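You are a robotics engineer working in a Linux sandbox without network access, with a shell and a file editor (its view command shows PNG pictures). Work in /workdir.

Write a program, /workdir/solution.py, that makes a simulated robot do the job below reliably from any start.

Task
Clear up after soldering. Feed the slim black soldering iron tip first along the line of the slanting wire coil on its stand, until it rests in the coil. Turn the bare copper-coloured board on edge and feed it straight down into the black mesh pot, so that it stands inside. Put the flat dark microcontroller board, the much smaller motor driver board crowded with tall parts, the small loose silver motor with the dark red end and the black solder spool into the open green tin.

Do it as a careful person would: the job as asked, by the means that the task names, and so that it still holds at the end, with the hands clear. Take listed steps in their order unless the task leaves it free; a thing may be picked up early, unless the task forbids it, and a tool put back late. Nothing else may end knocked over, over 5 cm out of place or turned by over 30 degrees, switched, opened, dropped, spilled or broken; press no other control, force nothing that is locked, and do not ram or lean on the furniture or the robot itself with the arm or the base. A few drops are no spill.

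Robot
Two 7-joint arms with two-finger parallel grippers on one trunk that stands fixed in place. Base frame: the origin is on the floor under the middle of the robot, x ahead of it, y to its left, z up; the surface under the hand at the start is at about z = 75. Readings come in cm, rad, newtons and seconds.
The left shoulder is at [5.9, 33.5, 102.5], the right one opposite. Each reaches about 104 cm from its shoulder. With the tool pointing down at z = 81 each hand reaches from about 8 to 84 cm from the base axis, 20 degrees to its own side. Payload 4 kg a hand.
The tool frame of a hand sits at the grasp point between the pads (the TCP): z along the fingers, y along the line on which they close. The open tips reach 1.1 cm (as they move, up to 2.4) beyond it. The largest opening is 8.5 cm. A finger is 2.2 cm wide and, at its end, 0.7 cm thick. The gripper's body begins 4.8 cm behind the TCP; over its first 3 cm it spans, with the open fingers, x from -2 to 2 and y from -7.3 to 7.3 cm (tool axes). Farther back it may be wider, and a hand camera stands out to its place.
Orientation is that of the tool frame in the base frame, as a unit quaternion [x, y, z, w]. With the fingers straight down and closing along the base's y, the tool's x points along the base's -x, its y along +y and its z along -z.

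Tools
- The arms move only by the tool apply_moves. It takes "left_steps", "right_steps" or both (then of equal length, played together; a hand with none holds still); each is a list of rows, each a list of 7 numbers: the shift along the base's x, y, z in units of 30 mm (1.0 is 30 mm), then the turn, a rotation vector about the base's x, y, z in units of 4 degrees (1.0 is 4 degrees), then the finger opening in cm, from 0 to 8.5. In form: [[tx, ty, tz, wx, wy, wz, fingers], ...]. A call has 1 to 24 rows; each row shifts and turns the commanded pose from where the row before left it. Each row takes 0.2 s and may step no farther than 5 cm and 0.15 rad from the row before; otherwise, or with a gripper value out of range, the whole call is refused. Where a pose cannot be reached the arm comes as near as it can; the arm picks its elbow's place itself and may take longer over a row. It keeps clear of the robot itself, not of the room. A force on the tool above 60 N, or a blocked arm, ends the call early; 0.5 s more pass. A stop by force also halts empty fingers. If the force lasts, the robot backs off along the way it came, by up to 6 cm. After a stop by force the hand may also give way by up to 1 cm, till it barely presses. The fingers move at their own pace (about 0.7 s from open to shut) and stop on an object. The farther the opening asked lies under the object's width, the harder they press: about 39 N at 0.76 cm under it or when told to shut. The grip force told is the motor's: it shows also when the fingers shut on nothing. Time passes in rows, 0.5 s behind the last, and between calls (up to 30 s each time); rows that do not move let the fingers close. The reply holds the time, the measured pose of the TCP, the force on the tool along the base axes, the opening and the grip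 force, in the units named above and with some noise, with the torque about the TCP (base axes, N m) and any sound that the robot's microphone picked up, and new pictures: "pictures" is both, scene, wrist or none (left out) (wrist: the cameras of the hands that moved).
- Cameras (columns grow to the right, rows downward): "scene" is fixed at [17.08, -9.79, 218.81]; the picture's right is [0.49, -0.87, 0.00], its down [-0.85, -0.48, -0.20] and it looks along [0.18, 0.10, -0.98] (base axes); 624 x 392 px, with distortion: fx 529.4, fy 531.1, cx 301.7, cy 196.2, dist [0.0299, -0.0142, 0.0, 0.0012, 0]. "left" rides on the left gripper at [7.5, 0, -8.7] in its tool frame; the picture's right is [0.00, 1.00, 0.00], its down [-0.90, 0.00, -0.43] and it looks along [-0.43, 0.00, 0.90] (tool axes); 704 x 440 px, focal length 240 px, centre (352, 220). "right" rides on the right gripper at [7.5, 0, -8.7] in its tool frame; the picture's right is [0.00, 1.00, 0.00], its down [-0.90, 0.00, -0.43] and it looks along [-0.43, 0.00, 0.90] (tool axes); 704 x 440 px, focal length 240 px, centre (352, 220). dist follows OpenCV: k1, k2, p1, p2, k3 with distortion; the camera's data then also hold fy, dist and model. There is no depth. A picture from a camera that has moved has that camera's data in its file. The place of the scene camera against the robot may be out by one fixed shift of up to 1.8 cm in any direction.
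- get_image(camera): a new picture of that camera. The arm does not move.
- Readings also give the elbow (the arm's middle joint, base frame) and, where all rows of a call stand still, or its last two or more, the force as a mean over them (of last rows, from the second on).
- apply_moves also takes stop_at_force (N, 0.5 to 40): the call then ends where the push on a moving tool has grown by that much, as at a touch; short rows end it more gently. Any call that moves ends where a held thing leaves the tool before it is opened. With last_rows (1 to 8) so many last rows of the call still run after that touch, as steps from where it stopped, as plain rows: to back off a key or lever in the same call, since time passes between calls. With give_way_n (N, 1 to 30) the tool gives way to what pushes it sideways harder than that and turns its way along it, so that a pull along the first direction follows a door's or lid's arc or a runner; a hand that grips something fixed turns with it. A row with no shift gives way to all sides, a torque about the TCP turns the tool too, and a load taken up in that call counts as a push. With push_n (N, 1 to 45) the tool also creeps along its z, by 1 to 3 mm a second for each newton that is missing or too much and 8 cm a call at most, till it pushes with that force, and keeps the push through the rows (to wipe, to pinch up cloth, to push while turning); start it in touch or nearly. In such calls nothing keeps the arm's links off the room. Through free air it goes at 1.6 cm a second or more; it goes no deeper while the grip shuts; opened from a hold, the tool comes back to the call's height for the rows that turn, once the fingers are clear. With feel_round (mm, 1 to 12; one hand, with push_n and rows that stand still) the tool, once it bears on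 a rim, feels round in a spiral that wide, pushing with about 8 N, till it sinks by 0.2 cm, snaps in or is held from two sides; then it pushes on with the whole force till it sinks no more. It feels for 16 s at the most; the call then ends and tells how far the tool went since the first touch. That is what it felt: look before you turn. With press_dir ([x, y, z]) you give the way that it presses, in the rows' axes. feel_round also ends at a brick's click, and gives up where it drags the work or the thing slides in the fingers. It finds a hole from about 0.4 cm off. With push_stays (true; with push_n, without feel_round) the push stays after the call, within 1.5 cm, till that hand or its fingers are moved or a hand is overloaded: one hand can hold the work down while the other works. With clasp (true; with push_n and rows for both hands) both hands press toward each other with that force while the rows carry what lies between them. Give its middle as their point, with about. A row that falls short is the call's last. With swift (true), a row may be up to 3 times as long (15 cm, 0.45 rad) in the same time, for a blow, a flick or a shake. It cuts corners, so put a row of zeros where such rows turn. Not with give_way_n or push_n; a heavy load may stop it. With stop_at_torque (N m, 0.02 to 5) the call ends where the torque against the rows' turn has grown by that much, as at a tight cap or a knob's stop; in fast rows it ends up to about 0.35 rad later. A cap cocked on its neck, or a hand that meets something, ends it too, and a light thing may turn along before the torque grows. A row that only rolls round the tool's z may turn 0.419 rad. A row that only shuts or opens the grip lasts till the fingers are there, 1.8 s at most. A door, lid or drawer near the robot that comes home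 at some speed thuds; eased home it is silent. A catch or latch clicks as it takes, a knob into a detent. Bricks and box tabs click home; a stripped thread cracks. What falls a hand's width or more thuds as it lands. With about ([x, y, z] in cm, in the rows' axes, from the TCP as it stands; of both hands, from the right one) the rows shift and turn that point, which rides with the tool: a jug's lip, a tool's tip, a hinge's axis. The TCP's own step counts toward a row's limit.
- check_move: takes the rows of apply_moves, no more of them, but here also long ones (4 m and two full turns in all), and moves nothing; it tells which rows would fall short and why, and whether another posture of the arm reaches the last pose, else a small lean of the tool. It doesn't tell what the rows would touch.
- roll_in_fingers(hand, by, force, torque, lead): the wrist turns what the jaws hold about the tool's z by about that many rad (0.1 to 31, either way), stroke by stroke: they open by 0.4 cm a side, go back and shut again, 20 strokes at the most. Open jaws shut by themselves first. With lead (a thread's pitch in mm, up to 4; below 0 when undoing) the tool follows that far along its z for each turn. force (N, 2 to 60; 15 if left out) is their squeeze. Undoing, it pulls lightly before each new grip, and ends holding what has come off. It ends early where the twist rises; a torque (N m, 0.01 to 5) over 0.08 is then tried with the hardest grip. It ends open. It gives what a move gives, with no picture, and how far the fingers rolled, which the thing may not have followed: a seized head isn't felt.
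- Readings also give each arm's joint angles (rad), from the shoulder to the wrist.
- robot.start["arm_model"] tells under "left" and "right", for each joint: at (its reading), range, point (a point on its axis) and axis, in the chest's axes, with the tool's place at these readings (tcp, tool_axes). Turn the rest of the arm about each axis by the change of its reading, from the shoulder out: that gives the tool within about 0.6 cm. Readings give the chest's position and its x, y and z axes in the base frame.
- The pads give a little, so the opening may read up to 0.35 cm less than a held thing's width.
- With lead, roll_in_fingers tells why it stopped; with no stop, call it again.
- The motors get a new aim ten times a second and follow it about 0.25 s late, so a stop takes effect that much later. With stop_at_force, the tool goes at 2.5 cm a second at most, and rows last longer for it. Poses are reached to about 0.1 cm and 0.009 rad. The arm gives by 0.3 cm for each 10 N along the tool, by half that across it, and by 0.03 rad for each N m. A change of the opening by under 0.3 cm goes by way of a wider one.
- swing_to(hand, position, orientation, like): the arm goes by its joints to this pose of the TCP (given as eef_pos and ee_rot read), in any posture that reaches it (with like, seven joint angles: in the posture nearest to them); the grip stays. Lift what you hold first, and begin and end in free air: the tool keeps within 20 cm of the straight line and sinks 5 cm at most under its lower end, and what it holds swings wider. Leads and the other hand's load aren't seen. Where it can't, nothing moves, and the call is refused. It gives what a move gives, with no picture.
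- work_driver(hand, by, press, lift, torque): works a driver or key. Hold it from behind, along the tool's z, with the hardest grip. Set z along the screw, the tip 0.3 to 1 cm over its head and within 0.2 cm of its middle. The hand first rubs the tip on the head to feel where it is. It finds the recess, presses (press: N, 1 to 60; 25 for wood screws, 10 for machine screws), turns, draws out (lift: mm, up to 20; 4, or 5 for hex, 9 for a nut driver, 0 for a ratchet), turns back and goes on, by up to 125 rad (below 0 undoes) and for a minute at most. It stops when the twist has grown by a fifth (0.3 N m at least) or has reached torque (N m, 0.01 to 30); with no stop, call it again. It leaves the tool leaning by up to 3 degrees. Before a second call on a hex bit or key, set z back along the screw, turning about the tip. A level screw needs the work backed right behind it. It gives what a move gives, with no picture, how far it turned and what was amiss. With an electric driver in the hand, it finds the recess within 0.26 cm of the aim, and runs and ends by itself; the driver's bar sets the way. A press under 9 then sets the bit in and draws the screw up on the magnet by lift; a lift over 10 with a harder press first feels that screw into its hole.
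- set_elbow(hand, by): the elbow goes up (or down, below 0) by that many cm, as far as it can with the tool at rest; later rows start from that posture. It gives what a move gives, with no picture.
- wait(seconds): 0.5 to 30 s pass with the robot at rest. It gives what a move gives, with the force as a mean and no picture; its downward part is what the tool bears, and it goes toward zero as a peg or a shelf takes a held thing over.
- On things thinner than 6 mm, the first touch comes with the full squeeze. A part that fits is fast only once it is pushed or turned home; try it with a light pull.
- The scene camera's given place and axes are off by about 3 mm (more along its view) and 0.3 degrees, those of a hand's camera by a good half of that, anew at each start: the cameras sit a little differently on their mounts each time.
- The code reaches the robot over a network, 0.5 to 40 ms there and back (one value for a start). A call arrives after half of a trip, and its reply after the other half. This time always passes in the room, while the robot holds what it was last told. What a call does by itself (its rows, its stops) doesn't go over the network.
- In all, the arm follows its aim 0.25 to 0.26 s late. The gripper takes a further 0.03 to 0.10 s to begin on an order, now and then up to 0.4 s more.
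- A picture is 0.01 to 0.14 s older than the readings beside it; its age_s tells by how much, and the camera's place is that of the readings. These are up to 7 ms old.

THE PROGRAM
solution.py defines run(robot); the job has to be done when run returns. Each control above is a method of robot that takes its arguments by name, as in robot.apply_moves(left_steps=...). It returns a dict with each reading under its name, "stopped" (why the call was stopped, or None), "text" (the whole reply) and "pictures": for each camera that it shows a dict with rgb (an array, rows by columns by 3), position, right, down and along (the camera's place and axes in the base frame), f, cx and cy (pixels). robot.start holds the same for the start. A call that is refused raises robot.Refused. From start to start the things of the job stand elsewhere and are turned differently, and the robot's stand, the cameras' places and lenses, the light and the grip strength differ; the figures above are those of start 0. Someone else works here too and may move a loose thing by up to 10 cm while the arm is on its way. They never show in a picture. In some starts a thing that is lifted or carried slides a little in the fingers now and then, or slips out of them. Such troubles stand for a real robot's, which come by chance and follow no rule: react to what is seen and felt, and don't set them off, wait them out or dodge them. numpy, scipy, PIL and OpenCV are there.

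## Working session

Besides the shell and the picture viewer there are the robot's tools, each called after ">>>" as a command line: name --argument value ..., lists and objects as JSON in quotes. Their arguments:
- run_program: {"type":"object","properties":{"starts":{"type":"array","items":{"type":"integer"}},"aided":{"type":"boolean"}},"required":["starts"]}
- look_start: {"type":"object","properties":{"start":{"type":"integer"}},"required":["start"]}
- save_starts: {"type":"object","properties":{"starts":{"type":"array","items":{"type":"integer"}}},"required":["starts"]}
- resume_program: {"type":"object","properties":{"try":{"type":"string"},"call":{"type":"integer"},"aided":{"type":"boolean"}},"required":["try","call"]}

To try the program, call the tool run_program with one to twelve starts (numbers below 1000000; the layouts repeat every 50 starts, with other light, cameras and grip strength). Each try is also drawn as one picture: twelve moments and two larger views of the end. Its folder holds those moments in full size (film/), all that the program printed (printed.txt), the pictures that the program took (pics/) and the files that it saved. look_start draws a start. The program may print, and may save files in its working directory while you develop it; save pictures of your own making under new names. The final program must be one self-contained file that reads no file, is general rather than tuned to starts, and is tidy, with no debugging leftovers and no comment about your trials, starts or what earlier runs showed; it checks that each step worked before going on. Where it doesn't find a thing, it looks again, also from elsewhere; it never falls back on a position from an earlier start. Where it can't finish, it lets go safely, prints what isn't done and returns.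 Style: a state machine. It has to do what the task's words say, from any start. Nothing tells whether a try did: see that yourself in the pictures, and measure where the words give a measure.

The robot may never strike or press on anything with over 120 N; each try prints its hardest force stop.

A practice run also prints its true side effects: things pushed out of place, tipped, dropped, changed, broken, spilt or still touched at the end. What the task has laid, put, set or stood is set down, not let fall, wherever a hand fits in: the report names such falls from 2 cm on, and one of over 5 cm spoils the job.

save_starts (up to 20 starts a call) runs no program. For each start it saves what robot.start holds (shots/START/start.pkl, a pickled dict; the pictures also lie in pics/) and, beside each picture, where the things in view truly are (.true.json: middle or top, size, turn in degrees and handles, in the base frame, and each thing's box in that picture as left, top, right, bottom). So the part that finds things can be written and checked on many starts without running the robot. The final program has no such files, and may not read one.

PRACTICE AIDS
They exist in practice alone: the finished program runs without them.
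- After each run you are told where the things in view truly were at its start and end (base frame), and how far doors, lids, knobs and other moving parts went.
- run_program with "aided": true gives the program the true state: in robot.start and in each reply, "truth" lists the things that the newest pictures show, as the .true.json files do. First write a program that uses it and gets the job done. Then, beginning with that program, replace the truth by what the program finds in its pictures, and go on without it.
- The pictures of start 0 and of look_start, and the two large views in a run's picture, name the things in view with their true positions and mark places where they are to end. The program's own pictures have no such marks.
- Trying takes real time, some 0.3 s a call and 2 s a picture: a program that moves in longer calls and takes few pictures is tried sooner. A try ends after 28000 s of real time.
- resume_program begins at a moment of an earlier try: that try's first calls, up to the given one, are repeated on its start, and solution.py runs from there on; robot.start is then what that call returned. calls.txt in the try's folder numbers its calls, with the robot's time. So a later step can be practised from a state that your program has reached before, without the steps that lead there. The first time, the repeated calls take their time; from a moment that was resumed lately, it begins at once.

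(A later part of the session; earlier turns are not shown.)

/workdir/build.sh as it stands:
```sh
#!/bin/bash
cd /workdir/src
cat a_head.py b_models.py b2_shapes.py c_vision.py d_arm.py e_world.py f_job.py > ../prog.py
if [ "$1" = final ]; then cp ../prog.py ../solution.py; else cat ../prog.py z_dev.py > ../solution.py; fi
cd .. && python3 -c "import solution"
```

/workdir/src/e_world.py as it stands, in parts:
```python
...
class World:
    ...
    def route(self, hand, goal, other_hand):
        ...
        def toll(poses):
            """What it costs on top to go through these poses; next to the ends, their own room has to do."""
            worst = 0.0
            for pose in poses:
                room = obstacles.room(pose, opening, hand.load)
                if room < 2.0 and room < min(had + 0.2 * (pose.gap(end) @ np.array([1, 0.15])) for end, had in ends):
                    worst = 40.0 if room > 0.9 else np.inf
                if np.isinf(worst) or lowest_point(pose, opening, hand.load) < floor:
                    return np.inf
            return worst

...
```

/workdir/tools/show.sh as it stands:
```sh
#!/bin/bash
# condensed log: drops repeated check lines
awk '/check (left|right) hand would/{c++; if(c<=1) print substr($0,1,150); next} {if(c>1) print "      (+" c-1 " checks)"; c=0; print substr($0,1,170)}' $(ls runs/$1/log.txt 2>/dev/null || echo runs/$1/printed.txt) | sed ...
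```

```bash
cd /workdir && python3 - <<'E'
from tools.ed import *
sub('e_world.py',"worst = 40.0 if","worst = 80.0 if")
E
./build.sh; tools/show.sh 039_start102 | grep -A22 "place_part motor" | head -40 | cut -c1-140
```

```text
[336] place_part motor/motor t=548.8 cpu=136
   [338] HELD motor off [-0.46  0.    0.13] 17.1 w 2.28 z 82.2
   [339] HELD motor off [-0.46  0.02  0.19] 22.6 w 2.28 z 81.4
   [340] in_place tin True
   [344] 563.3 left STOP p[43.93, 19.02, 82.91] F[-0.5, -0.2, 0.3] w2.28
   [347] HELD motor off [-0.53  0.06  0.17] 13.2 w 2.28 z 87.8
   [348] spot r2.5 v1 tin#0 0.88 seen 0.92 [46.6  22.16 75.  ] 130 err [-0.2  -0.14] -0.2
   [350] HELD motor off [-0.51 -0.04  0.19] 22.6 w 2.28 z 81.3
   [352] 571.7 left STOP p[43.8, 19.08, 82.92] F[-0.3, 0.5, 0.7] w2.19
   [355] HELD motor off [-0.51 -0.03  0.18] 14.1 w 2.19 z 87.8
   [356] spot r2.5 v1 tin#0 0.89 seen 0.92 [46.59 22.2  75.  ] 130 err [-0.21 -0.1 ] -0.2
   [358] HELD motor off [-0.54 -0.04  0.14] 22.6 w 2.19 z 81.3
   [362] 581.9 left STOP p[43.82, 19.15, 82.92] F[-0.8, 0.4, 0.6] w2.19
   [365] HELD motor off [-0.51  0.03  0.16] 13.3 w 2.19 z 88.0
   [366] spot r2.5 v1 tin#0 0.88 seen 0.93 [46.58 22.17 75.  ] 130 err [-0.22 -0.13] -0.2
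motor: the motor finds no way down into the tin
[366] recover motor/motor t=585.0 cpu=140
   [368] HELD motor off [-0.47  0.02  0.18] 22.6 w 2.19 z 78.7
   [371] 593.4 left STOP p[42.22, 38.06, 77.94] F[0.0, 0.1, -0.4] w2.19
   [372] fingers left 2.79 w2.83 g0.1 F[0.5, 0.9, 0.2] p[42.2  38.09 77.92] z[-0.18 -0.11 -0.98] az30
[373] take_part motor/motor t=597.5 cpu=141
   [376] spot r2.5 v1 motor#7 0.72 seen 0.97 [41.6  37.71 75.  ] 120 err [0.1  0.01] 0.2
   [379] spot r2.5 v1 motor#7 0.56 seen 0.96 [41.8  37.59 75.  ] 127 err [ 0.3  -0.11] 6.7
--
[386] place_part motor/motor t=614.2 cpu=143
   [389] in_place tin True
   [392] 623.9 left STOP p[43.12, 19.8, 78.11] F[0.3, 0.5, 0.0] w2.21
   [393] fingers left 2.81 w2.82 g0.0 F[-0.2, -0.5, -0.5] p[43.12 19.8  78.11] z[-0.  0. -1.] az40
[394] check_part motor/motor t=627.8 cpu=144
   [397] spot r2.5 v1 tin#0 0.87 seen 0.97 [46.63 22.12 75.  ] 130 err [-0.17 -0.18] -0.3
   [397] spot r3.5 v1 motor#7 0.56 seen 0.97 [42.95 19.73 75.4 ] 130 err [-0.05  0.03] -0.1
[397] review motor/motor t=629.0 cpu=145
   [400] spot r2.5 v1 tin#0 0.88 seen 0.97 [46.77 22.25 75.  ] 130 err [-0.03 -0.05] -0.2
   [400] spot r3.5 v1 controller#5 0.56 seen 0.97 [49.41 19.2  75.4 ] -141 err [-0.09 -0.  ] 0.3
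   [400] spot r3.5 v1 spool#8 0.74 seen 0.97 [43.52 24.52 75.4 ] 9 err [-0.08 -0.08] -0.2
   [400] spot r3.5 v1 driver#6 0.70 seen 0.97 [48.19 26.09 75.4 ] -128 err [-0.01 -0.01] -0.2
   [400] spot r3.5 v1 motor#7 0.55 seen 0.97 [42.98 19.76 75.4 ] 129 err [-0.02  0.06] -1.1
   [403] spot r12 v1 stand#3 0.77 seen 0.97 [57.01 -7.06 75.  ] -91 err [-0.09  0.04] -0.6
   [403] shift handle [0.19 0.19] 0.95
[403] finish motor/motor t=636.6 cpu=148
```

>>> run_program --starts '[110,111,112,113,114,115,116,117,120,155]' --aided true

```text
start 110: the program ran to its end; ended at 501 s after 331 calls; force stops 0; side effects: none; picture: runs/040_start110/film.png
truly, at the start (base frame, cm): cordless soldering iron middle [43.8, -8.8, 75.6], turned -90.0 degrees; iron stand coil top [62.0, -6.0, 76.2], turned -90.0 degrees; copper perfboard middle [44.4, -20.7, 75.1], turned 170.0 degrees; pen pot top [61.3, -21.0, 75.4], turned 33.0 degrees; microcontroller board middle [42.9, -3.7, 75.7], turned -96.0 degrees; battery tin top [53.6, 13.7, 75.4], turned 88.0 degrees; motor driver board middle [42.8, 20.8, 76.4], turned -103.0 degrees; small brushed motor middle [51.4, 51.9, 76.2], turned 58.0 degrees; solder spool middle [44.8, 53.4, 76.7], turned 161.0 degrees; iron stand middle [62.0, -8.0, 78.2], turned -90.0 degrees; pen pot middle [61.3, -21.0, 79.9], turned 33.0 degrees; anticlockwise propeller middle [68.9, 58.5, 98.0], turned -90.0 degrees; battery tin middle [53.6, 13.7, 77.5], turned 88.0 degrees; data cable middle [72.6, -16.2, 75.3]
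truly, at the end (base frame, cm): cordless soldering iron middle [62.0, -9.0, 81.1], turned 18.0 degrees; iron stand coil top [61.9, -5.2, 76.2], turned -89.0 degrees; copper perfboard middle [61.3, -22.7, 78.6], turned 180.0 degrees; microcontroller board middle [53.2, 9.5, 76.1], turned 178.0 degrees; battery tin top [53.6, 13.7, 75.4], turned 88.0 degrees; motor driver board middle [57.7, 15.7, 76.8], turned -94.0 degrees; small brushed motor middle [50.4, 15.3, 76.5], turned 178.0 degrees; solder spool middle [53.6, 19.1, 77.1], turned 60.0 degrees; anticlockwise propeller middle [68.9, 58.5, 98.0], turned -90.0 degrees; pen pot middle [61.3, -21.0, 79.9], turned 33.0 degrees; battery tin middle [53.6, 13.7, 77.5], turned 88.0 degrees; iron power switch middle [61.2, -11.1, 83.2], slid to 0.0 (shut 0.0, open 0.6)
truly, parts that move: pitch stick turns from 0 (shut) to 24 (open) degrees: 0 at the start, 0 to 0 on the way, 0 at the end; front left motor turns from 0 (shut) to 360 (open) degrees: 0 at the start, 0 to 0 on the way, 0 at the end; transmitter power switch slides from 0 (shut) to 8 (open) mm: 0 at the start, 0 to 0 on the way, 0 at the end; yaw trim slider slides from -8 (shut) to 8 (open) mm: -0 at the start, -0 to -0 on the way, -0 at the end; roll trim slider slides from -8 (shut) to 8 (open) mm: -0 at the start, -0 to -0 on the way, -0 at the end; roll gimbal turns from 0 (shut) to 24 (open) degrees: -0 at the start, -0 to -0 on the way, -0 at the end; kitchen scale tare button slides from 0 (shut) to 2 (open) mm: -0 at the start, -0 to -0 on the way, -0 at the end; sprung minus contact slides from 0 (shut) to 5 (open) mm: -0 at the start, -0 to -0 on the way, -0 at the end
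setbacks {} done 6 cpu 130

start 111: the program ran to its end; ended at 573 s after 353 calls; force stops 0; side effects: none; picture: runs/040_start111/film.png
truly, at the start (base frame, cm): cordless soldering iron middle [48.8, -8.8, 75.6], turned -90.0 degrees; iron stand coil top [67.0, -6.0, 76.2], turned -90.0 degrees; copper perfboard middle [66.4, -30.5, 75.1], turned -63.0 degrees; pen pot top [70.1, -41.7, 75.4], turned 159.0 degrees; microcontroller board middle [50.2, 3.4, 75.7], turned 62.0 degrees; battery tin top [55.0, 28.4, 75.4], turned 103.0 degrees; motor driver board middle [62.5, -16.1, 76.4], turned -61.0 degrees; small brushed motor middle [57.6, 44.0, 76.2], turned 155.0 degrees; solder spool middle [76.9, 24.5, 76.7], turned 70.0 degrees; iron stand middle [67.0, -8.0, 78.2], turned -90.0 degrees; battery tin middle [55.0, 28.4, 77.5], turned 103.0 degrees; data cable middle [77.6, -16.2, 75.3]
truly, at the end (base frame, cm): cordless soldering iron middle [67.1, -8.9, 81.1], turned 18.0 degrees; iron stand coil top [67.1, -5.1, 76.2], turned -90.0 degrees; copper perfboard middle [70.3, -43.4, 78.6], turned -180.0 degrees; pen pot top [70.1, -41.7, 75.4], turned 159.0 degrees; microcontroller board middle [55.6, 24.6, 76.1], turned 13.0 degrees; battery tin top [55.0, 28.4, 75.4], turned 103.0 degrees; motor driver board middle [50.8, 29.5, 76.8], turned -155.0 degrees; small brushed motor middle [58.5, 30.4, 76.5], turned 103.0 degrees; solder spool middle [53.8, 33.5, 77.1], turned -11.0 degrees; battery tin middle [55.0, 28.4, 77.5], turned 103.0 degrees; anticlockwise propeller middle [73.9, 58.5, 98.0], turned -90.0 degrees; front left motor middle [73.9, 58.5, 94.8], turned to 0.0 degrees (shut 0.0, open 360.0); pen pot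 middle [70.1, -41.7, 79.9], turned 159.0 degrees
truly, parts that move: front left motor turns from 0 (shut) to 360 (open) degrees: 0 at the start, 0 to 0 on the way, 0 at the end; transmitter power switch slides from 0 (shut) to 8 (open) mm: 0 at the start, 0 to 0 on the way, 0 at the end; roll trim slider slides from -8 (shut) to 8 (open) mm: -0 at the start, -0 to -0 on the way, -0 at the end; pitch stick turns from 0 (shut) to 24 (open) degrees: 0 at the start, 0 to 0 on the way, 0 at the end; kitchen scale tare button slides from 0 (shut) to 2 (open) mm: -0 at the start, -0 to -0 on the way, -0 at the end; sprung minus contact slides from 0 (shut) to 5 (open) mm: -0 at the start, -0 to -0 on the way, -0 at the end; iron power switch slides from 0 (shut) to 6 (open) mm: 0 at the start, 0 to 0 on the way, 0 at the end; roll gimbal turns from 0 (shut) to 24 (open) degrees: -0 at the start, -0 to -0 on the way, -0 at the end
setbacks {'driver': 1} done 6 cpu 158

start 112: the program ran to its end; ended at 601 s after 387 calls; force stops 0; side effects: driver board on the floor; picture: runs/040_start112/film.png
truly, at the start (base frame, cm): cordless soldering iron middle [38.8, -13.8, 75.6], turned -90.0 degrees; iron stand coil top [57.0, -11.0, 76.2], turned -90.0 degrees; copper perfboard middle [54.9, -30.1, 75.1], turned 21.0 degrees; pen pot top [55.8, -46.9, 75.4], turned 176.0 degrees; microcontroller board middle [38.3, 1.9, 75.7], turned 156.0 degrees; battery tin top [44.5, 18.0, 75.4], turned -138.0 degrees; motor driver board middle [59.2, 6.0, 76.4], turned 160.0 degrees; small brushed motor middle [51.4, 48.0, 76.2], turned 162.0 degrees; solder spool middle [52.8, 34.0, 76.7], turned -154.0 degrees; battery tin middle [44.5, 18.0, 77.5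], turned -138.0 degrees; iron stand middle [57.0, -13.0, 78.2], turned -90.0 degrees; data cable middle [67.6, -21.2, 75.3]; pen pot middle [55.8, -46.9, 79.9], turned 176.0 degrees; clockwise propeller middle [84.1, 28.4, 98.0], turned -90.0 degrees; anticlockwise propeller middle [63.9, 53.5, 98.0], turned -90.0 degrees; front right motor middle [84.1, 28.4, 94.8], turned to -0.0 degrees (shut 0.0, open 360.0)
truly, at the end (base frame, cm): cordless soldering iron middle [57.1, -14.1, 81.1], turned 15.0 degrees; iron stand coil top [57.3, -10.3, 76.2], turned -93.0 degrees; copper perfboard middle [55.9, -48.7, 78.7], turned 0.0 degrees; pen pot top [55.8, -46.9, 75.4], turned 176.0 degrees; microcontroller board middle [41.7, 15.2, 76.1], turned -48.0 degrees; battery tin top [44.5, 18.0, 75.4], turned -138.0 degrees; small brushed motor middle [51.4, 48.0, 76.2], turned 162.0 degrees; solder spool middle [48.1, 21.4, 77.1], turned -123.0 degrees; anticlockwise propeller middle [63.9, 53.5, 98.0], turned -90.0 degrees; pen pot middle [55.8, -46.9, 79.9], turned 176.0 degrees; iron power switch middle [56.2, -16.1, 83.2], slid to 0.0 (shut 0.0, open 0.6); battery tin middle [44.5, 18.0, 77.5], turned -138.0 degrees; bench brush middle [70.0, -51.0, 76.4], turned -80.0 degrees
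truly, parts that move: front right motor turns from 0 (shut) to 360 (open) degrees: -0 at the start, -0 to -0 on the way, -0 at the end; front left motor turns from 0 (shut) to 360 (open) degrees: 0 at the start, 0 to 0 on the way, 0 at the end; roll gimbal turns from 0 (shut) to 24 (open) degrees: -0 at the start, -0 to -0 on the way, -0 at the end; transmitter power switch slides from 0 (shut) to 8 (open) mm: 0 at the start, 0 to 0 on the way, 0 at the end; yaw trim slider slides from -8 (shut) to 8 (open) mm: -0 at the start, -0 to -0 on the way, -0 at the end; pitch stick turns from 0 (shut) to 24 (open) degrees: 0 at the start, 0 to 0 on the way, 0 at the end; kitchen scale tare button slides from 0 (shut) to 2 (open) mm: -0 at the start, -0 to -0 on the way, -0 at the end; sprung minus contact slides from 0 (shut) to 5 (open) mm: -0 at the start, -0 to -0 on the way, -0 at the end
setbacks {'board': 2, 'driver': 13} done 4 cpu 270

start 113: the program ran to its end; ended at 701 s after 442 calls; force stops 0; side effects: none; picture: runs/040_start113/film.png
truly, at the start (base frame, cm): cordless soldering iron middle [43.8, -8.8, 75.6], turned -90.0 degrees; iron stand coil top [62.0, -6.0, 76.2], turned -90.0 degrees; copper perfboard middle [51.8, -20.9, 75.1], turned 153.0 degrees; pen pot top [59.6, -36.5, 75.4], turned -13.0 degrees; microcontroller board middle [58.1, 1.8, 75.7], turned -138.0 degrees; battery tin top [55.0, 22.0, 75.4], turned -90.0 degrees; motor driver board middle [43.7, 21.2, 76.4], turned -164.0 degrees; small brushed motor middle [52.4, 54.0, 76.2], turned 47.0 degrees; solder spool middle [45.1, 47.5, 76.7], turned -56.0 degrees; battery tin middle [55.0, 22.0, 77.5], turned -90.0 degrees; iron stand middle [62.0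, -8.0, 78.2], turned -90.0 degrees; anticlockwise propeller middle [68.9, 58.5, 98.0], turned -90.0 degrees; front left motor middle [68.9, 58.5, 94.8], turned to 0.0 degrees (shut 0.0, open 360.0); clockwise propeller middle [89.1, 33.4, 98.0], turned -90.0 degrees; front right motor middle [89.1, 33.4, 94.8], turned to -0.0 degrees (shut 0.0, open 360.0)
truly, at the end (base frame, cm): cordless soldering iron middle [61.7, -8.9, 81.1], turned 18.0 degrees; iron stand coil top [61.7, -5.2, 76.2], turned -90.0 degrees; copper perfboard middle [59.8, -38.4, 78.7], turned -180.0 degrees; pen pot top [59.6, -36.5, 75.4], turned -13.0 degrees; microcontroller board middle [55.3, 18.0, 76.1], turned 179.0 degrees; battery tin top [55.0, 22.0, 75.4], turned -90.0 degrees; motor driver board middle [51.8, 23.7, 76.8], turned -168.0 degrees; small brushed motor middle [52.4, 54.0, 76.2], turned 47.0 degrees; solder spool middle [55.1, 27.2, 77.1], turned -150.0 degrees; pen pot middle [59.6, -36.5, 79.9], turned -13.0 degrees; anticlockwise propeller middle [68.9, 58.5, 98.0], turned -90.0 degrees; front left motor middle [68.9, 58.5, 94.8], turned to 0.0 degrees (shut 0.0, open 360.0); battery tin middle [55.0, 22.0, 77.5], turned -90.0 degrees; iron power switch middle [60.9, -11.0, 83.2], slid to 0.0 (shut 0.0, open 0.6)
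truly, parts that move: front left motor turns from 0 (shut) to 360 (open) degrees: 0 at the start, 0 to 0 on the way, 0 at the end; front right motor turns from 0 (shut) to 360 (open) degrees: -0 at the start, -0 to -0 on the way, -0 at the end; pitch stick turns from 0 (shut) to 24 (open) degrees: 0 at the start, 0 to 0 on the way, 0 at the end; transmitter power switch slides from 0 (shut) to 8 (open) mm: 0 at the start, 0 to 0 on the way, 0 at the end; roll trim slider slides from -8 (shut) to 8 (open) mm: -0 at the start, -0 to -0 on the way, -0 at the end; roll gimbal turns from 0 (shut) to 24 (open) degrees: -0 at the start, -0 to -0 on the way, -0 at the end; kitchen scale tare button slides from 0 (shut) to 2 (open) mm: -0 at the start, -0 to -0 on the way, -0 at the end; sprung minus contact slides from 0 (shut) to 5 (open) mm: -0 at the start, -0 to -0 on the way, -0 at the end
setbacks {'motor': 9} done 5 cpu 231

start 114: the program ran to its end; ended at 560 s after 393 calls; force stops 0; side effects: none; picture: runs/040_start114/film.png
truly, at the start (base frame, cm): cordless soldering iron middle [48.8, -8.8, 75.6], turned -90.0 degrees; iron stand coil top [67.0, -6.0, 76.2], turned -90.0 degrees; copper perfboard middle [63.3, -16.7, 75.1], turned -32.0 degrees; pen pot top [56.4, -28.0, 75.4], turned -171.0 degrees; microcontroller board middle [50.2, 3.8, 75.7], turned -100.0 degrees; battery tin top [57.4, 21.8, 75.4], turned -124.0 degrees; motor driver board middle [61.2, 2.6, 76.4], turned -139.0 degrees; small brushed motor middle [58.9, 51.7, 76.2], turned -107.0 degrees; solder spool middle [51.4, 46.5, 76.7], turned -42.0 degrees; pen pot middle [56.4, -28.0, 79.9], turned -171.0 degrees; battery tin middle [57.4, 21.8, 77.5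], turned -124.0 degrees; iron stand middle [67.0, -8.0, 78.2], turned -90.0 degrees; data cable middle [77.6, -16.2, 75.3]; earphone splitter middle [76.6, 32.4, 75.3], turned 165.0 degrees; usb plug middle [82.3, -11.2, 75.4], turned 17.0 degrees; front left motor middle [73.9, 58.5, 94.8], turned to 0.0 degrees (shut 0.0, open 360.0)
truly, at the end (base frame, cm): cordless soldering iron middle [67.0, -8.9, 81.1], turned 17.0 degrees; iron stand coil top [67.0, -5.2, 76.2], turned -90.0 degrees; copper perfboard middle [56.6, -29.6, 78.6], turned -180.0 degrees; pen pot top [56.4, -28.0, 75.4], turned -171.0 degrees; microcontroller board middle [55.4, 18.4, 76.1], turned -34.0 degrees; battery tin top [57.4, 21.8, 75.4], turned -124.0 degrees; motor driver board middle [55.7, 25.1, 76.8], turned 159.0 degrees; small brushed motor middle [62.2, 21.6, 76.5], turned -169.0 degrees; solder spool middle [60.3, 26.0, 77.1], turned 1.0 degrees; pen pot middle [56.4, -28.0, 79.9], turned -171.0 degrees; anticlockwise propeller middle [73.9, 58.5, 98.0], turned -90.0 degrees; battery tin middle [57.4, 21.8, 77.5], turned -124.0 degrees
truly, parts that move: front left motor turns from 0 (shut) to 360 (open) degrees: 0 at the start, 0 to 0 on the way, 0 at the end; transmitter power switch slides from 0 (shut) to 8 (open) mm: 0 at the start, 0 to 0 on the way, 0 at the end; yaw trim slider slides from -8 (shut) to 8 (open) mm: -0 at the start, -0 to -0 on the way, -0 at the end; roll trim slider slides from -8 (shut) to 8 (open) mm: -0 at the start, -0 to -0 on the way, -0 at the end; pitch stick turns from 0 (shut) to 24 (open) degrees: 0 at the start, 0 to 0 on the way, 0 at the end; sprung minus contact slides from 0 (shut) to 5 (open) mm: -0 at the start, -0 to -0 on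 the way, -0 at the end; kitchen scale tare button slides from 0 (shut) to 2 (open) mm: -0 at the start, -0 to -0 on the way, -0 at the end; iron power switch slides from 0 (shut) to 6 (open) mm: 0 at the start, 0 to 0.1 on the way, 0 at the end
setbacks {'board': 3} done 6 cpu 140

start 115: the program ran to its end; ended at 494 s after 323 calls; force stops 0; side effects: none; picture: runs/040_start115/film.png
truly, at the start (base frame, cm): cordless soldering iron middle [48.8, -3.8, 75.6], turned -90.0 degrees; iron stand coil top [67.0, -1.0, 76.2], turned -90.0 degrees; copper perfboard middle [51.5, -11.2, 75.1], turned -2.0 degrees; pen pot top [56.9, -30.2, 75.4], turned 19.0 degrees; microcontroller board middle [48.8, 1.9, 75.7], turned -89.0 degrees; battery tin top [52.4, 33.1, 75.4], turned 4.0 degrees; motor driver board middle [68.9, 14.8, 76.4], turned -137.0 degrees; small brushed motor middle [56.8, 56.0, 76.2], turned 130.0 degrees; solder spool middle [47.6, 52.9, 76.7], turned 118.0 degrees; battery tin middle [52.4, 33.1, 77.5], turned 4.0 degrees; earphone splitter middle [76.6, 37.4, 75.3], turned 165.0 degrees; iron stand middle [67.0, -3.0, 78.2], turned -90.0 degrees; anticlockwise propeller middle [73.9, 63.5, 98.0], turned -90.0 degrees
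truly, at the end (base frame, cm): cordless soldering iron middle [66.8, -3.9, 81.1], turned 16.0 degrees; iron stand coil top [66.9, -0.2, 76.2], turned -90.0 degrees; copper perfboard middle [56.9, -32.0, 78.6], turned 2.0 degrees; pen pot top [56.9, -30.2, 75.4], turned 19.0 degrees; microcontroller board middle [48.8, 32.8, 76.1], turned -85.0 degrees; battery tin top [52.4, 33.1, 75.4], turned 4.0 degrees; motor driver board middle [54.6, 37.5, 76.8], turned 174.0 degrees; small brushed motor middle [54.0, 29.1, 76.5], turned 1.0 degrees; solder spool middle [56.9, 33.5, 77.1], turned 110.0 degrees; battery tin middle [52.4, 33.1, 77.5], turned 4.0 degrees; pen pot middle [56.9, -30.2, 79.9], turned 19.0 degrees
truly, parts that move: transmitter power switch slides from 0 (shut) to 8 (open) mm: 0 at the start, 0 to 0 on the way, 0 at the end; front left motor turns from 0 (shut) to 360 (open) degrees: 0 at the start, 0 to 0 on the way, 0 at the end; roll trim slider slides from -8 (shut) to 8 (open) mm: -0 at the start, -0 to -0 on the way, -0 at the end; pitch stick turns from 0 (shut) to 24 (open) degrees: 0 at the start, 0 to 0 on the way, 0 at the end; sprung minus contact slides from 0 (shut) to 5 (open) mm: -0 at the start, -0 to -0 on the way, -0 at the end; kitchen scale tare button slides from 0 (shut) to 2 (open) mm: -0 at the start, -0 to -0 on the way, -0 at the end; iron power switch slides from 0 (shut) to 6 (open) mm: 0 at the start, 0 to 0 on the way, 0 at the end; roll gimbal turns from 0 (shut) to 24 (open) degrees: -0 at the start, -0 to -0 on the way, -0 at the end
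setbacks {} done 6 cpu 135

start 116: the program ran to its end; ended at 484 s after 328 calls; force stops 0; side effects: none; picture: runs/040_start116/film.png
truly, at the start (base frame, cm): cordless soldering iron middle [38.8, -3.8, 75.6], turned -90.0 degrees; iron stand coil top [57.0, -1.0, 76.2], turned -90.0 degrees; copper perfboard middle [39.6, -13.2, 75.1], turned 167.0 degrees; pen pot top [47.0, -24.4, 75.4], turned -124.0 degrees; microcontroller board middle [45.6, 9.2, 75.7], turned -118.0 degrees; battery tin top [43.1, 26.3, 75.4], turned -44.0 degrees; motor driver board middle [57.3, 8.3, 76.4], turned -5.0 degrees; small brushed motor middle [57.2, 24.1, 76.2], turned -127.0 degrees; solder spool middle [55.0, 44.7, 76.7], turned 68.0 degrees; battery tin middle [43.1, 26.3, 77.5], turned -44.0 degrees; pen pot middle [47.0, -24.4, 79.9], turned -124.0 degrees; earphone splitter middle [66.6, 37.4, 75.3], turned 165.0 degrees; iron stand middle [57.0, -3.0, 78.2], turned -90.0 degrees; anticlockwise propeller middle [63.9, 63.5, 98.0], turned -90.0 degrees; clockwise propeller middle [84.1, 38.4, 98.0], turned -90.0 degrees; front left motor middle [63.9, 63.5, 94.8], turned to 0.0 degrees (shut 0.0, open 360.0)
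truly, at the end (base frame, cm): cordless soldering iron middle [57.0, -4.0, 81.1], turned 16.0 degrees; iron stand coil top [57.0, -0.2, 76.2], turned -89.0 degrees; copper perfboard middle [47.0, -26.2, 78.6], turned -179.0 degrees; pen pot top [47.0, -24.4, 75.4], turned -124.0 degrees; microcontroller board middle [46.1, 23.9, 76.1], turned -135.0 degrees; battery tin top [43.1, 26.3, 75.4], turned -44.0 degrees; motor driver board middle [39.3, 24.5, 76.8], turned 136.0 degrees; small brushed motor middle [44.0, 28.9, 76.5], turned -134.0 degrees; solder spool middle [39.6, 29.9, 77.1], turned 29.0 degrees; pen pot middle [47.0, -24.4, 79.9], turned -124.0 degrees; battery tin middle [43.1, 26.3, 77.5], turned -44.0 degrees; earphone splitter middle [66.6, 37.4, 75.3], turned 165.0 degrees; bench brush middle [70.0, -41.0, 76.4], turned -80.0 degrees
truly, parts that move: front left motor turns from 0 (shut) to 360 (open) degrees: 0 at the start, 0 to 0 on the way, 0 at the end; transmitter power switch slides from 0 (shut) to 8 (open) mm: 0 at the start, 0 to 0 on the way, 0 at the end; pitch stick turns from 0 (shut) to 24 (open) degrees: 0 at the start, 0 to 0 on the way, 0 at the end; throttle stick turns from -24 (shut) to 24 (open) degrees: -24 at the start, -24 to -24 on the way, -24 at the end; front right motor turns from 0 (shut) to 360 (open) degrees: -0 at the start, -0 to -0 on the way, -0 at the end; yaw trim slider slides from -8 (shut) to 8 (open) mm: -0 at the start, -0 to -0 on the way, -0 at the end; roll trim slider slides from -8 (shut) to 8 (open) mm: -0 at the start, -0 to -0 on the way, -0 at the end; roll gimbal turns from 0 (shut) to 24 (open) degrees: -0 at the start, -0 to -0 on the way, -0 at the end
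setbacks {'iron': 1} done 6 cpu 134

start 117: the program ran to its end; ended at 700 s after 492 calls; force stops 0; side effects: none; picture: runs/040_start117/film.png
truly, at the start (base frame, cm): cordless soldering iron middle [43.8, -3.8, 75.6], turned -90.0 degrees; iron stand coil top [62.0, -1.0, 76.2], turned -90.0 degrees; copper perfboard middle [59.7, -13.6, 75.1], turned 135.0 degrees; pen pot top [45.7, -32.7, 75.4], turned -37.0 degrees; microcontroller board middle [49.6, -10.5, 75.7], turned 17.0 degrees; battery tin top [51.1, 24.9, 75.4], turned -173.0 degrees; motor driver board middle [53.4, -1.6, 76.4], turned 109.0 degrees; small brushed motor middle [69.2, 29.0, 76.2], turned -77.0 degrees; solder spool middle [45.9, 56.7, 76.7], turned 171.0 degrees; pen pot middle [45.7, -32.7, 79.9], turned -37.0 degrees; battery tin middle [51.1, 24.9, 77.5], turned -173.0 degrees; iron stand middle [62.0, -3.0, 78.2], turned -90.0 degrees; data cable middle [72.6, -11.2, 75.3]; transmitter power switch middle [79.6, 18.9, 81.0], slid to 0.0 (shut 0.0, open 0.8); earphone splitter middle [71.6, 37.4, 75.3], turned 165.0 degrees; usb plug middle [77.3, -6.2, 75.4], turned 17.0 degrees
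truly, at the end (base frame, cm): cordless soldering iron middle [62.1, -3.8, 81.1], turned 17.0 degrees; iron stand coil top [62.1, -0.1, 76.2], turned -90.0 degrees; copper perfboard middle [45.8, -34.4, 78.6], turned -180.0 degrees; pen pot top [45.7, -32.7, 75.4], turned -37.0 degrees; microcontroller board middle [47.2, 24.4, 76.1], turned 97.0 degrees; battery tin top [51.1, 24.9, 75.4], turned -173.0 degrees; motor driver board middle [52.9, 29.6, 76.8], turned -19.0 degrees; small brushed motor middle [53.1, 21.5, 76.5], turned -173.0 degrees; solder spool middle [55.9, 25.6, 77.1], turned 142.0 degrees; pen pot middle [45.7, -32.7, 79.9], turned -37.0 degrees; battery tin middle [51.1, 24.9, 77.5], turned -173.0 degrees; anticlockwise propeller middle [68.9, 63.5, 98.0], turned -90.0 degrees; front left motor middle [68.9, 63.5, 94.8], turned to 0.0 degrees (shut 0.0, open 360.0)
truly, parts that move: transmitter power switch slides from 0 (shut) to 8 (open) mm: 0 at the start, 0 to 0 on the way, 0 at the end; front left motor turns from 0 (shut) to 360 (open) degrees: 0 at the start, 0 to 0 on the way, 0 at the end; front right motor turns from 0 (shut) to 360 (open) degrees: -0 at the start, -0 to -0 on the way, -0 at the end; roll trim slider slides from -8 (shut) to 8 (open) mm: -0 at the start, -0 to -0 on the way, -0 at the end; pitch stick turns from 0 (shut) to 24 (open) degrees: 0 at the start, 0 to 0 on the way, 0 at the end; kitchen scale tare button slides from 0 (shut) to 2 (open) mm: -0 at the start, -0 to -0 on the way, -0 at the end; sprung minus contact slides from 0 (shut) to 5 (open) mm: -0 at the start, -0 to -0 on the way, -0 at the end; roll gimbal turns from 0 (shut) to 24 (open) degrees: -0 at the start, -0 to -0 on the way, -0 at the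 end
setbacks {'board': 6} done 6 cpu 154

start 120: the program ran to its end; ended at 510 s after 326 calls; force stops 0; side effects: none; picture: runs/040_start120/film.png
truly, at the start (base frame, cm): cordless soldering iron middle [48.8, -13.8, 75.6], turned -90.0 degrees; iron stand coil top [67.0, -11.0, 76.2], turned -90.0 degrees; copper perfboard middle [65.3, -41.7, 75.1], turned 125.0 degrees; pen pot top [61.6, -52.4, 75.4], turned 5.0 degrees; microcontroller board middle [48.8, -5.0, 75.7], turned -9.0 degrees; battery tin top [57.0, 14.6, 75.4], turned -4.0 degrees; motor driver board middle [60.0, -6.0, 76.4], turned 60.0 degrees; small brushed motor middle [65.6, 31.9, 76.2], turned 79.0 degrees; solder spool middle [59.5, 39.7, 76.7], turned 105.0 degrees; battery tin middle [57.0, 14.6, 77.5], turned -4.0 degrees; iron stand middle [67.0, -13.0, 78.2], turned -90.0 degrees; pen pot middle [61.6, -52.4, 79.9], turned 5.0 degrees; anticlockwise propeller middle [73.9, 53.5, 98.0], turned -90.0 degrees; front left motor middle [73.9, 53.5, 94.8], turned to 0.0 degrees (shut 0.0, open 360.0); data cable middle [77.6, -21.2, 75.3]; clockwise propeller middle [94.1, 28.4, 98.0], turned -90.0 degrees
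truly, at the end (base frame, cm): cordless soldering iron middle [66.9, -13.8, 81.1], turned 18.0 degrees; iron stand coil top [66.9, -10.0, 76.2], turned -90.0 degrees; copper perfboard middle [61.7, -54.1, 78.6], turned -180.0 degrees; pen pot top [61.6, -52.4, 75.4], turned 5.0 degrees; microcontroller board middle [60.7, 14.3, 76.1], turned 86.0 degrees; battery tin top [57.0, 14.6, 75.4], turned -4.0 degrees; motor driver board middle [55.7, 19.1, 76.8], turned 177.0 degrees; small brushed motor middle [54.8, 11.2, 76.5], turned -4.0 degrees; solder spool middle [51.8, 15.0, 77.1], turned -178.0 degrees; pen pot middle [61.6, -52.4, 79.9], turned 5.0 degrees; anticlockwise propeller middle [73.9, 53.5, 98.0], turned -90.0 degrees; front left motor middle [73.9, 53.5, 94.8], turned to 0.0 degrees (shut 0.0, open 360.0); iron power switch middle [66.1, -15.9, 83.2], slid to 0.0 (shut 0.0, open 0.6); battery tin middle [57.0, 14.6, 77.5], turned -4.0 degrees
truly, parts that move: front left motor turns from 0 (shut) to 360 (open) degrees: 0 at the start, 0 to 0 on the way, 0 at the end; front right motor turns from 0 (shut) to 360 (open) degrees: -0 at the start, -0 to -0 on the way, -0 at the end; transmitter power switch slides from 0 (shut) to 8 (open) mm: 0 at the start, 0 to 0 on the way, 0 at the end; roll trim slider slides from -8 (shut) to 8 (open) mm: -0 at the start, -0 to -0 on the way, -0 at the end; pitch stick turns from 0 (shut) to 24 (open) degrees: 0 at the start, 0 to 0 on the way, 0 at the end; sprung minus contact slides from 0 (shut) to 5 (open) mm: -0 at the start, -0 to -0 on the way, -0 at the end; iron power switch slides from 0 (shut) to 6 (open) mm: 0 at the start, 0 to 0 on the way, 0 at the end; roll gimbal turns from 0 (shut) to 24 (open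) degrees: -0 at the start, -0 to -0 on the way, -0 at the end
setbacks {} done 6 cpu 136

start 155: the program ran to its end; ended at 475 s after 301 calls; force stops 0; side effects: none; picture: runs/040_start155/film.png
truly, at the start (base frame, cm): cordless soldering iron middle [43.8, -8.8, 75.6], turned -90.0 degrees; iron stand coil top [62.0, -6.0, 76.2], turned -90.0 degrees; copper perfboard middle [43.5, -37.1, 75.1], turned -178.0 degrees; pen pot top [51.7, -27.7, 75.4], turned -87.0 degrees; microcontroller board middle [43.7, -2.7, 75.7], turned 57.0 degrees; battery tin top [55.9, 18.0, 75.4], turned 165.0 degrees; motor driver board middle [55.5, 0.6, 76.4], turned -29.0 degrees; small brushed motor middle [47.0, 39.8, 76.2], turned 64.0 degrees; solder spool middle [53.8, 36.9, 76.7], turned -91.0 degrees; battery tin middle [55.9, 18.0, 77.5], turned 165.0 degrees; pen pot middle [51.7, -27.7, 79.9], turned -87.0 degrees; iron stand middle [62.0, -8.0, 78.2], turned -90.0 degrees; earphone splitter middle [71.6, 32.4, 75.3], turned 165.0 degrees; anticlockwise propeller middle [68.9, 58.5, 98.0], turned -90.0 degrees; front left motor middle [68.9, 58.5, 94.8], turned to 0.0 degrees (shut 0.0, open 360.0); data cable middle [72.6, -16.2, 75.3]
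truly, at the end (base frame, cm): cordless soldering iron middle [62.0, -9.0, 81.1], turned 17.0 degrees; iron stand coil top [61.9, -5.2, 76.2], turned -89.0 degrees; copper perfboard middle [51.7, -29.4, 78.6], turned -179.0 degrees; pen pot top [51.7, -27.7, 75.4], turned -87.0 degrees; microcontroller board middle [59.7, 17.5, 76.1], turned 75.0 degrees; battery tin top [55.9, 18.0, 75.4], turned 165.0 degrees; motor driver board middle [53.4, 14.6, 76.8], turned -19.0 degrees; small brushed motor middle [54.8, 22.4, 76.5], turned 165.0 degrees; solder spool middle [51.2, 19.4, 77.1], turned -115.0 degrees; pen pot middle [51.7, -27.7, 79.9], turned -87.0 degrees; battery tin middle [55.9, 18.0, 77.5], turned 165.0 degrees; iron power switch middle [61.2, -11.0, 83.3], slid to 0.0 (shut 0.0, open 0.6)
truly, parts that move: front left motor turns from 0 (shut) to 360 (open) degrees: 0 at the start, 0 to 0 on the way, 0 at the end; pitch stick turns from 0 (shut) to 24 (open) degrees: 0 at the start, 0 to 0 on the way, 0 at the end; transmitter power switch slides from 0 (shut) to 8 (open) mm: 0 at the start, 0 to 0 on the way, 0 at the end; roll trim slider slides from -8 (shut) to 8 (open) mm: -0 at the start, -0 to -0 on the way, -0 at the end; roll gimbal turns from 0 (shut) to 24 (open) degrees: -0 at the start, -0 to -0 on the way, -0 at the end; kitchen scale tare button slides from 0 (shut) to 2 (open) mm: -0 at the start, -0 to -0 on the way, -0 at the end; sprung minus contact slides from 0 (shut) to 5 (open) mm: -0 at the start, -0 to -0 on the way, -0 at the end; iron power switch slides from 0 (shut) to 6 (open) mm: 0 at the start, 0 to 0 on the way, 0 at the end
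setbacks {} done 6 cpu 143
```

```bash
cd /workdir && cp prog.py dev/prog_040.py; tools/show.sh 040_start112 | grep -A200 "take_part driver" | head -50 | cut -c1-150; echo; tools/show.sh 040_start113 | grep -A200 "check_part driver" | head -40 | cut -c1-150
```

```text
[308] take_part driver/driver t=433.1 cpu=111
   [312] spot r2.5 v1 driver#6 0.76 seen 0.97 [59.3   5.97 75.  ] 156 err [ 0.1  -0.03] -3.6
   [315] spot r2.5 v1 driver#6 0.73 seen 0.96 [59.21  6.   75.  ] 160 err [0.01 0.  ] 0.5
   [319] fingers left 3.00 w4.25 g38.9 F[-0.6, 0.5, -0.2] p[59.23  6.01 77.46] z[ 0. -0. -1.] az-109
   [320] HELD driver off [0.03 0.04 0.02] 0.0 w 4.25 z 79.0
[320] place_part driver/driver t=453.0 cpu=113
   [322] HELD driver off [-0.42  0.14  0.72] 8.8 w 3.05 z 79.8
   [322] 456.6 left stopped in row 6 (left hand): the held thing left the tool;  p[57.39, 7.88, 82.23] F[0.3, -0.2, -0.1] w3.05
driver: the driver left the fingers
[322] recover driver/driver t=456.6 cpu=115
[323] find_lost driver/driver t=458.3 cpu=115
   [338] spot r3 v2 driver#6 0.21 seen 0.99 [ 57.73 -11.83  75.  ] 116 err [ 18.03 -53.63] -104.7
   [346] spot r3 v2 driver#6 0.22 seen 0.99 [34.14 -2.35 75.  ] -99 err [3.24 2.95] 5.7
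   [352] spot r3 v2 driver#11 0.20 seen 0.99 [36.29 14.53 75.  ] 1 err [5.29 4.23] 0.5
   [360] spot r3 v2 driver#11 0.44 seen 0.99 [ 57.17 -11.48  75.  ] -72 err [ 17.57 -53.18] -0.1
[360] take_part driver/driver t=511.0 cpu=132
   TRUTH motor driver board [39.6, 41.7, 104.1] -> [30.9, 55.8, 1.4] -107.0 0
   SOUND 0.0], [0.0, 0.0, 1.0]] heard: thud, thud, thud
   [365] spot r2.5 v1 driver#6 0.51 seen 0.97 [ 57.44 -11.63  75.  ] 81 err [ 26.54 -67.43] -171.6
   [368] spot r2.5 v1 driver#11 0.47 seen 0.97 [ 57.45 -11.09  75.  ] 14 err [ 26.55 -66.89] -0.1
   [371] spot r2.5 v1 driver#11 0.50 seen 0.97 [ 57.25 -11.42  75.  ] 11 err [ 26.35 -67.22] 0.5
   [374] spot r2.5 v1 driver#11 0.44 seen 0.97 [ 57.23 -10.84  75.  ] 15 err [ 26.33 -66.64] 0.4
   [381] fingers left 0.90 w2.99 g38.6 F[-0.4, -1.0, 0.8] p[ 57.28 -10.54  77.7 ] z[-0.   -0.21 -0.98] az-91
   [382] HELD driver off [-81.16  27.24  63.43] -0.0 w 2.99 z 79.0
[382] place_part driver/driver t=558.3 cpu=147
driver: no clear way for the left hand
[382] recover driver/driver t=558.3 cpu=152
driver: no clear way for the left hand
[382] recover driver/driver t=558.3 cpu=161
driver: no clear way for the left hand
[382] recover driver/driver t=558.3 cpu=170
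driver: no clear way for the left hand
[382] recover driver/driver t=558.3 cpu=181
driver: no clear way for the left hand
[382] recover driver/driver t=558.3 cpu=192
driver: no clear way for the left hand
[382] recover driver/driver t=558.3 cpu=203
driver: no clear way for the left hand
[382] recover driver/driver t=558.3 cpu=215
driver: no clear way for the left hand
[382] recover driver/driver t=558.3 cpu=227
driver: no clear way for the left hand
[382] recover driver/driver t=558.3 cpu=237
driver: no clear way for the left hand
[382] recover driver/driver t=558.3 cpu=248
driver: no clear way for the left hand
[382] recover driver/driver t=558.3 cpu=258
driver: no clear way for the left hand
[382] finish driver/driver t=558.3 cpu=269
   TRUTH cordless soldering iron [57.1, -14.1, 85.2] -> [57.1, -14.1, 81.1] 15.0 38

[281] check_part driver/driver t=447.0 cpu=115
   [284] spot r2.5 v1 tin#0 0.89 seen 0.97 [55.09 22.   75.  ] 90 err [ 0.09 -0.  ] 0.3
   [284] spot r3.5 v1 driver#6 0.62 seen 0.97 [52.03 23.66 75.4 ] -170 err [ 0.23 -0.04] -2.2
[284] take_part motor/motor t=448.8 cpu=117
   [287] spot r2.5 v1 motor#7 0.53 seen 0.95 [52.29 53.36 75.  ] 70 err [-0.11 -0.64] 22.7
   [290] spot r2.5 v1 motor#7 0.63 seen 0.96 [52.55 53.82 75.  ] 48 err [ 0.15 -0.18] 1.2
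   [293] spot r2.5 v1 motor#7 0.53 seen 0.94 [52.48 53.72 75.  ] 44 err [ 0.08 -0.28] -2.9
   [296] spot r2.5 v1 motor#7 0.47 seen 0.92 [52.19 53.1  75.  ] 64 err [-0.21 -0.9 ] 17.0
   [299] spot r2.5 v1 motor#7 0.62 seen 0.96 [52.51 53.86 75.  ] 47 err [ 0.11 -0.14] 0.2
   [302] spot r2.5 v1 motor#7 0.55 seen 0.95 [52.28 53.23 75.  ] 66 err [-0.12 -0.77] 19.0
motor: the motor does not stay put
[302] recover motor/motor t=473.2 cpu=127
[303] take_part motor/motor t=476.0 cpu=127
   [306] spot r2.5 v1 motor#7 0.65 seen 0.96 [52.54 53.83 75.  ] 48 err [ 0.14 -0.17] 1.2
   [309] spot r2.5 v1 motor#7 0.49 seen 0.94 [52.17 53.2  75.  ] 61 err [-0.23 -0.8 ] 14.5
   [312] spot r2.5 v1 motor#7 0.64 seen 0.96 [52.46 53.79 75.  ] 44 err [ 0.06 -0.21] -2.7
   [315] spot r2.5 v1 motor#7 0.51 seen 0.95 [52.07 53.11 75.  ] 62 err [-0.33 -0.89] 14.7
   [318] spot r2.5 v1 motor#7 0.63 seen 0.96 [52.45 53.82 75.  ] 45 err [ 0.05 -0.18] -2.2
motor: the motor does not stay put
[318] recover motor/motor t=497.5 cpu=139
[319] take_part motor/motor t=500.6 cpu=139
   [322] spot r2.5 v1 motor#7 0.54 seen 0.94 [52.21 53.28 75.  ] 67 err [-0.19 -0.72] 20.3
   [325] spot r2.5 v1 motor#7 0.65 seen 0.96 [52.53 53.83 75.  ] 47 err [ 0.13 -0.17] 0.1
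   [328] spot r2.5 v1 motor#7 0.49 seen 0.95 [52.27 53.42 75.  ] 69 err [-0.13 -0.58] 22.4
   [331] spot r2.5 v1 motor#7 0.64 seen 0.96 [52.53 53.88 75.  ] 48 err [ 0.13 -0.12] 1.2
   [334] spot r2.5 v1 motor#7 0.50 seen 0.94 [52.21 53.44 75.  ] 69 err [-0.19 -0.56] 22.5
motor: the motor does not stay put
[334] recover motor/motor t=522.2 cpu=150
[335] take_part motor/motor t=525.2 cpu=151
   [338] spot r2.5 v1 motor#7 0.65 seen 0.96 [52.55 53.85 75.  ] 48 err [ 0.15 -0.15] 0.6
   [341] spot r2.5 v1 motor#7 0.51 seen 0.95 [52.29 53.34 75.  ] 70 err [-0.11 -0.66] 22.5
   [344] spot r2.5 v1 motor#7 0.64 seen 0.96 [52.57 53.82 75.  ] 47 err [ 0.17 -0.18] 0.3
   [347] spot r2.5 v1 motor#7 0.52 seen 0.94 [52.25 53.48 75.  ] 70 err [-0.15 -0.52] 23.2
   [350] spot r2.5 v1 motor#7 0.62 seen 0.96 [52.51 53.87 75.  ] 48 err [ 0.11 -0.13] 1.3
motor: the motor does not stay put
[350] recover motor/motor t=551.8 cpu=164
[351] take_part motor/motor t=554.5 cpu=165
   [354] spot r2.5 v1 motor#7 0.52 seen 0.94 [52.29 53.49 75.  ] 71 err [-0.11 -0.51] 24.1
   [357] spot r2.5 v1 motor#7 0.65 seen 0.96 [52.52 53.87 75.  ] 48 err [ 0.12 -0.13] 1.1
   [360] spot r2.5 v1 motor#7 0.47 seen 0.95 [52.29 53.46 75.  ] 70 err [-0.11 -0.54] 23.2
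```

```bash
cd /workdir && python3 -m tools.zoom motor 6 040_start113:287,290,296,299 2>&1 | tail -3 | cut -c1-200; python3 -m tools.pp 040_start112:329,338,365 040_start113:287 2>&1 | tail -3 | cut -c1-200
```

```text
(no output)
```

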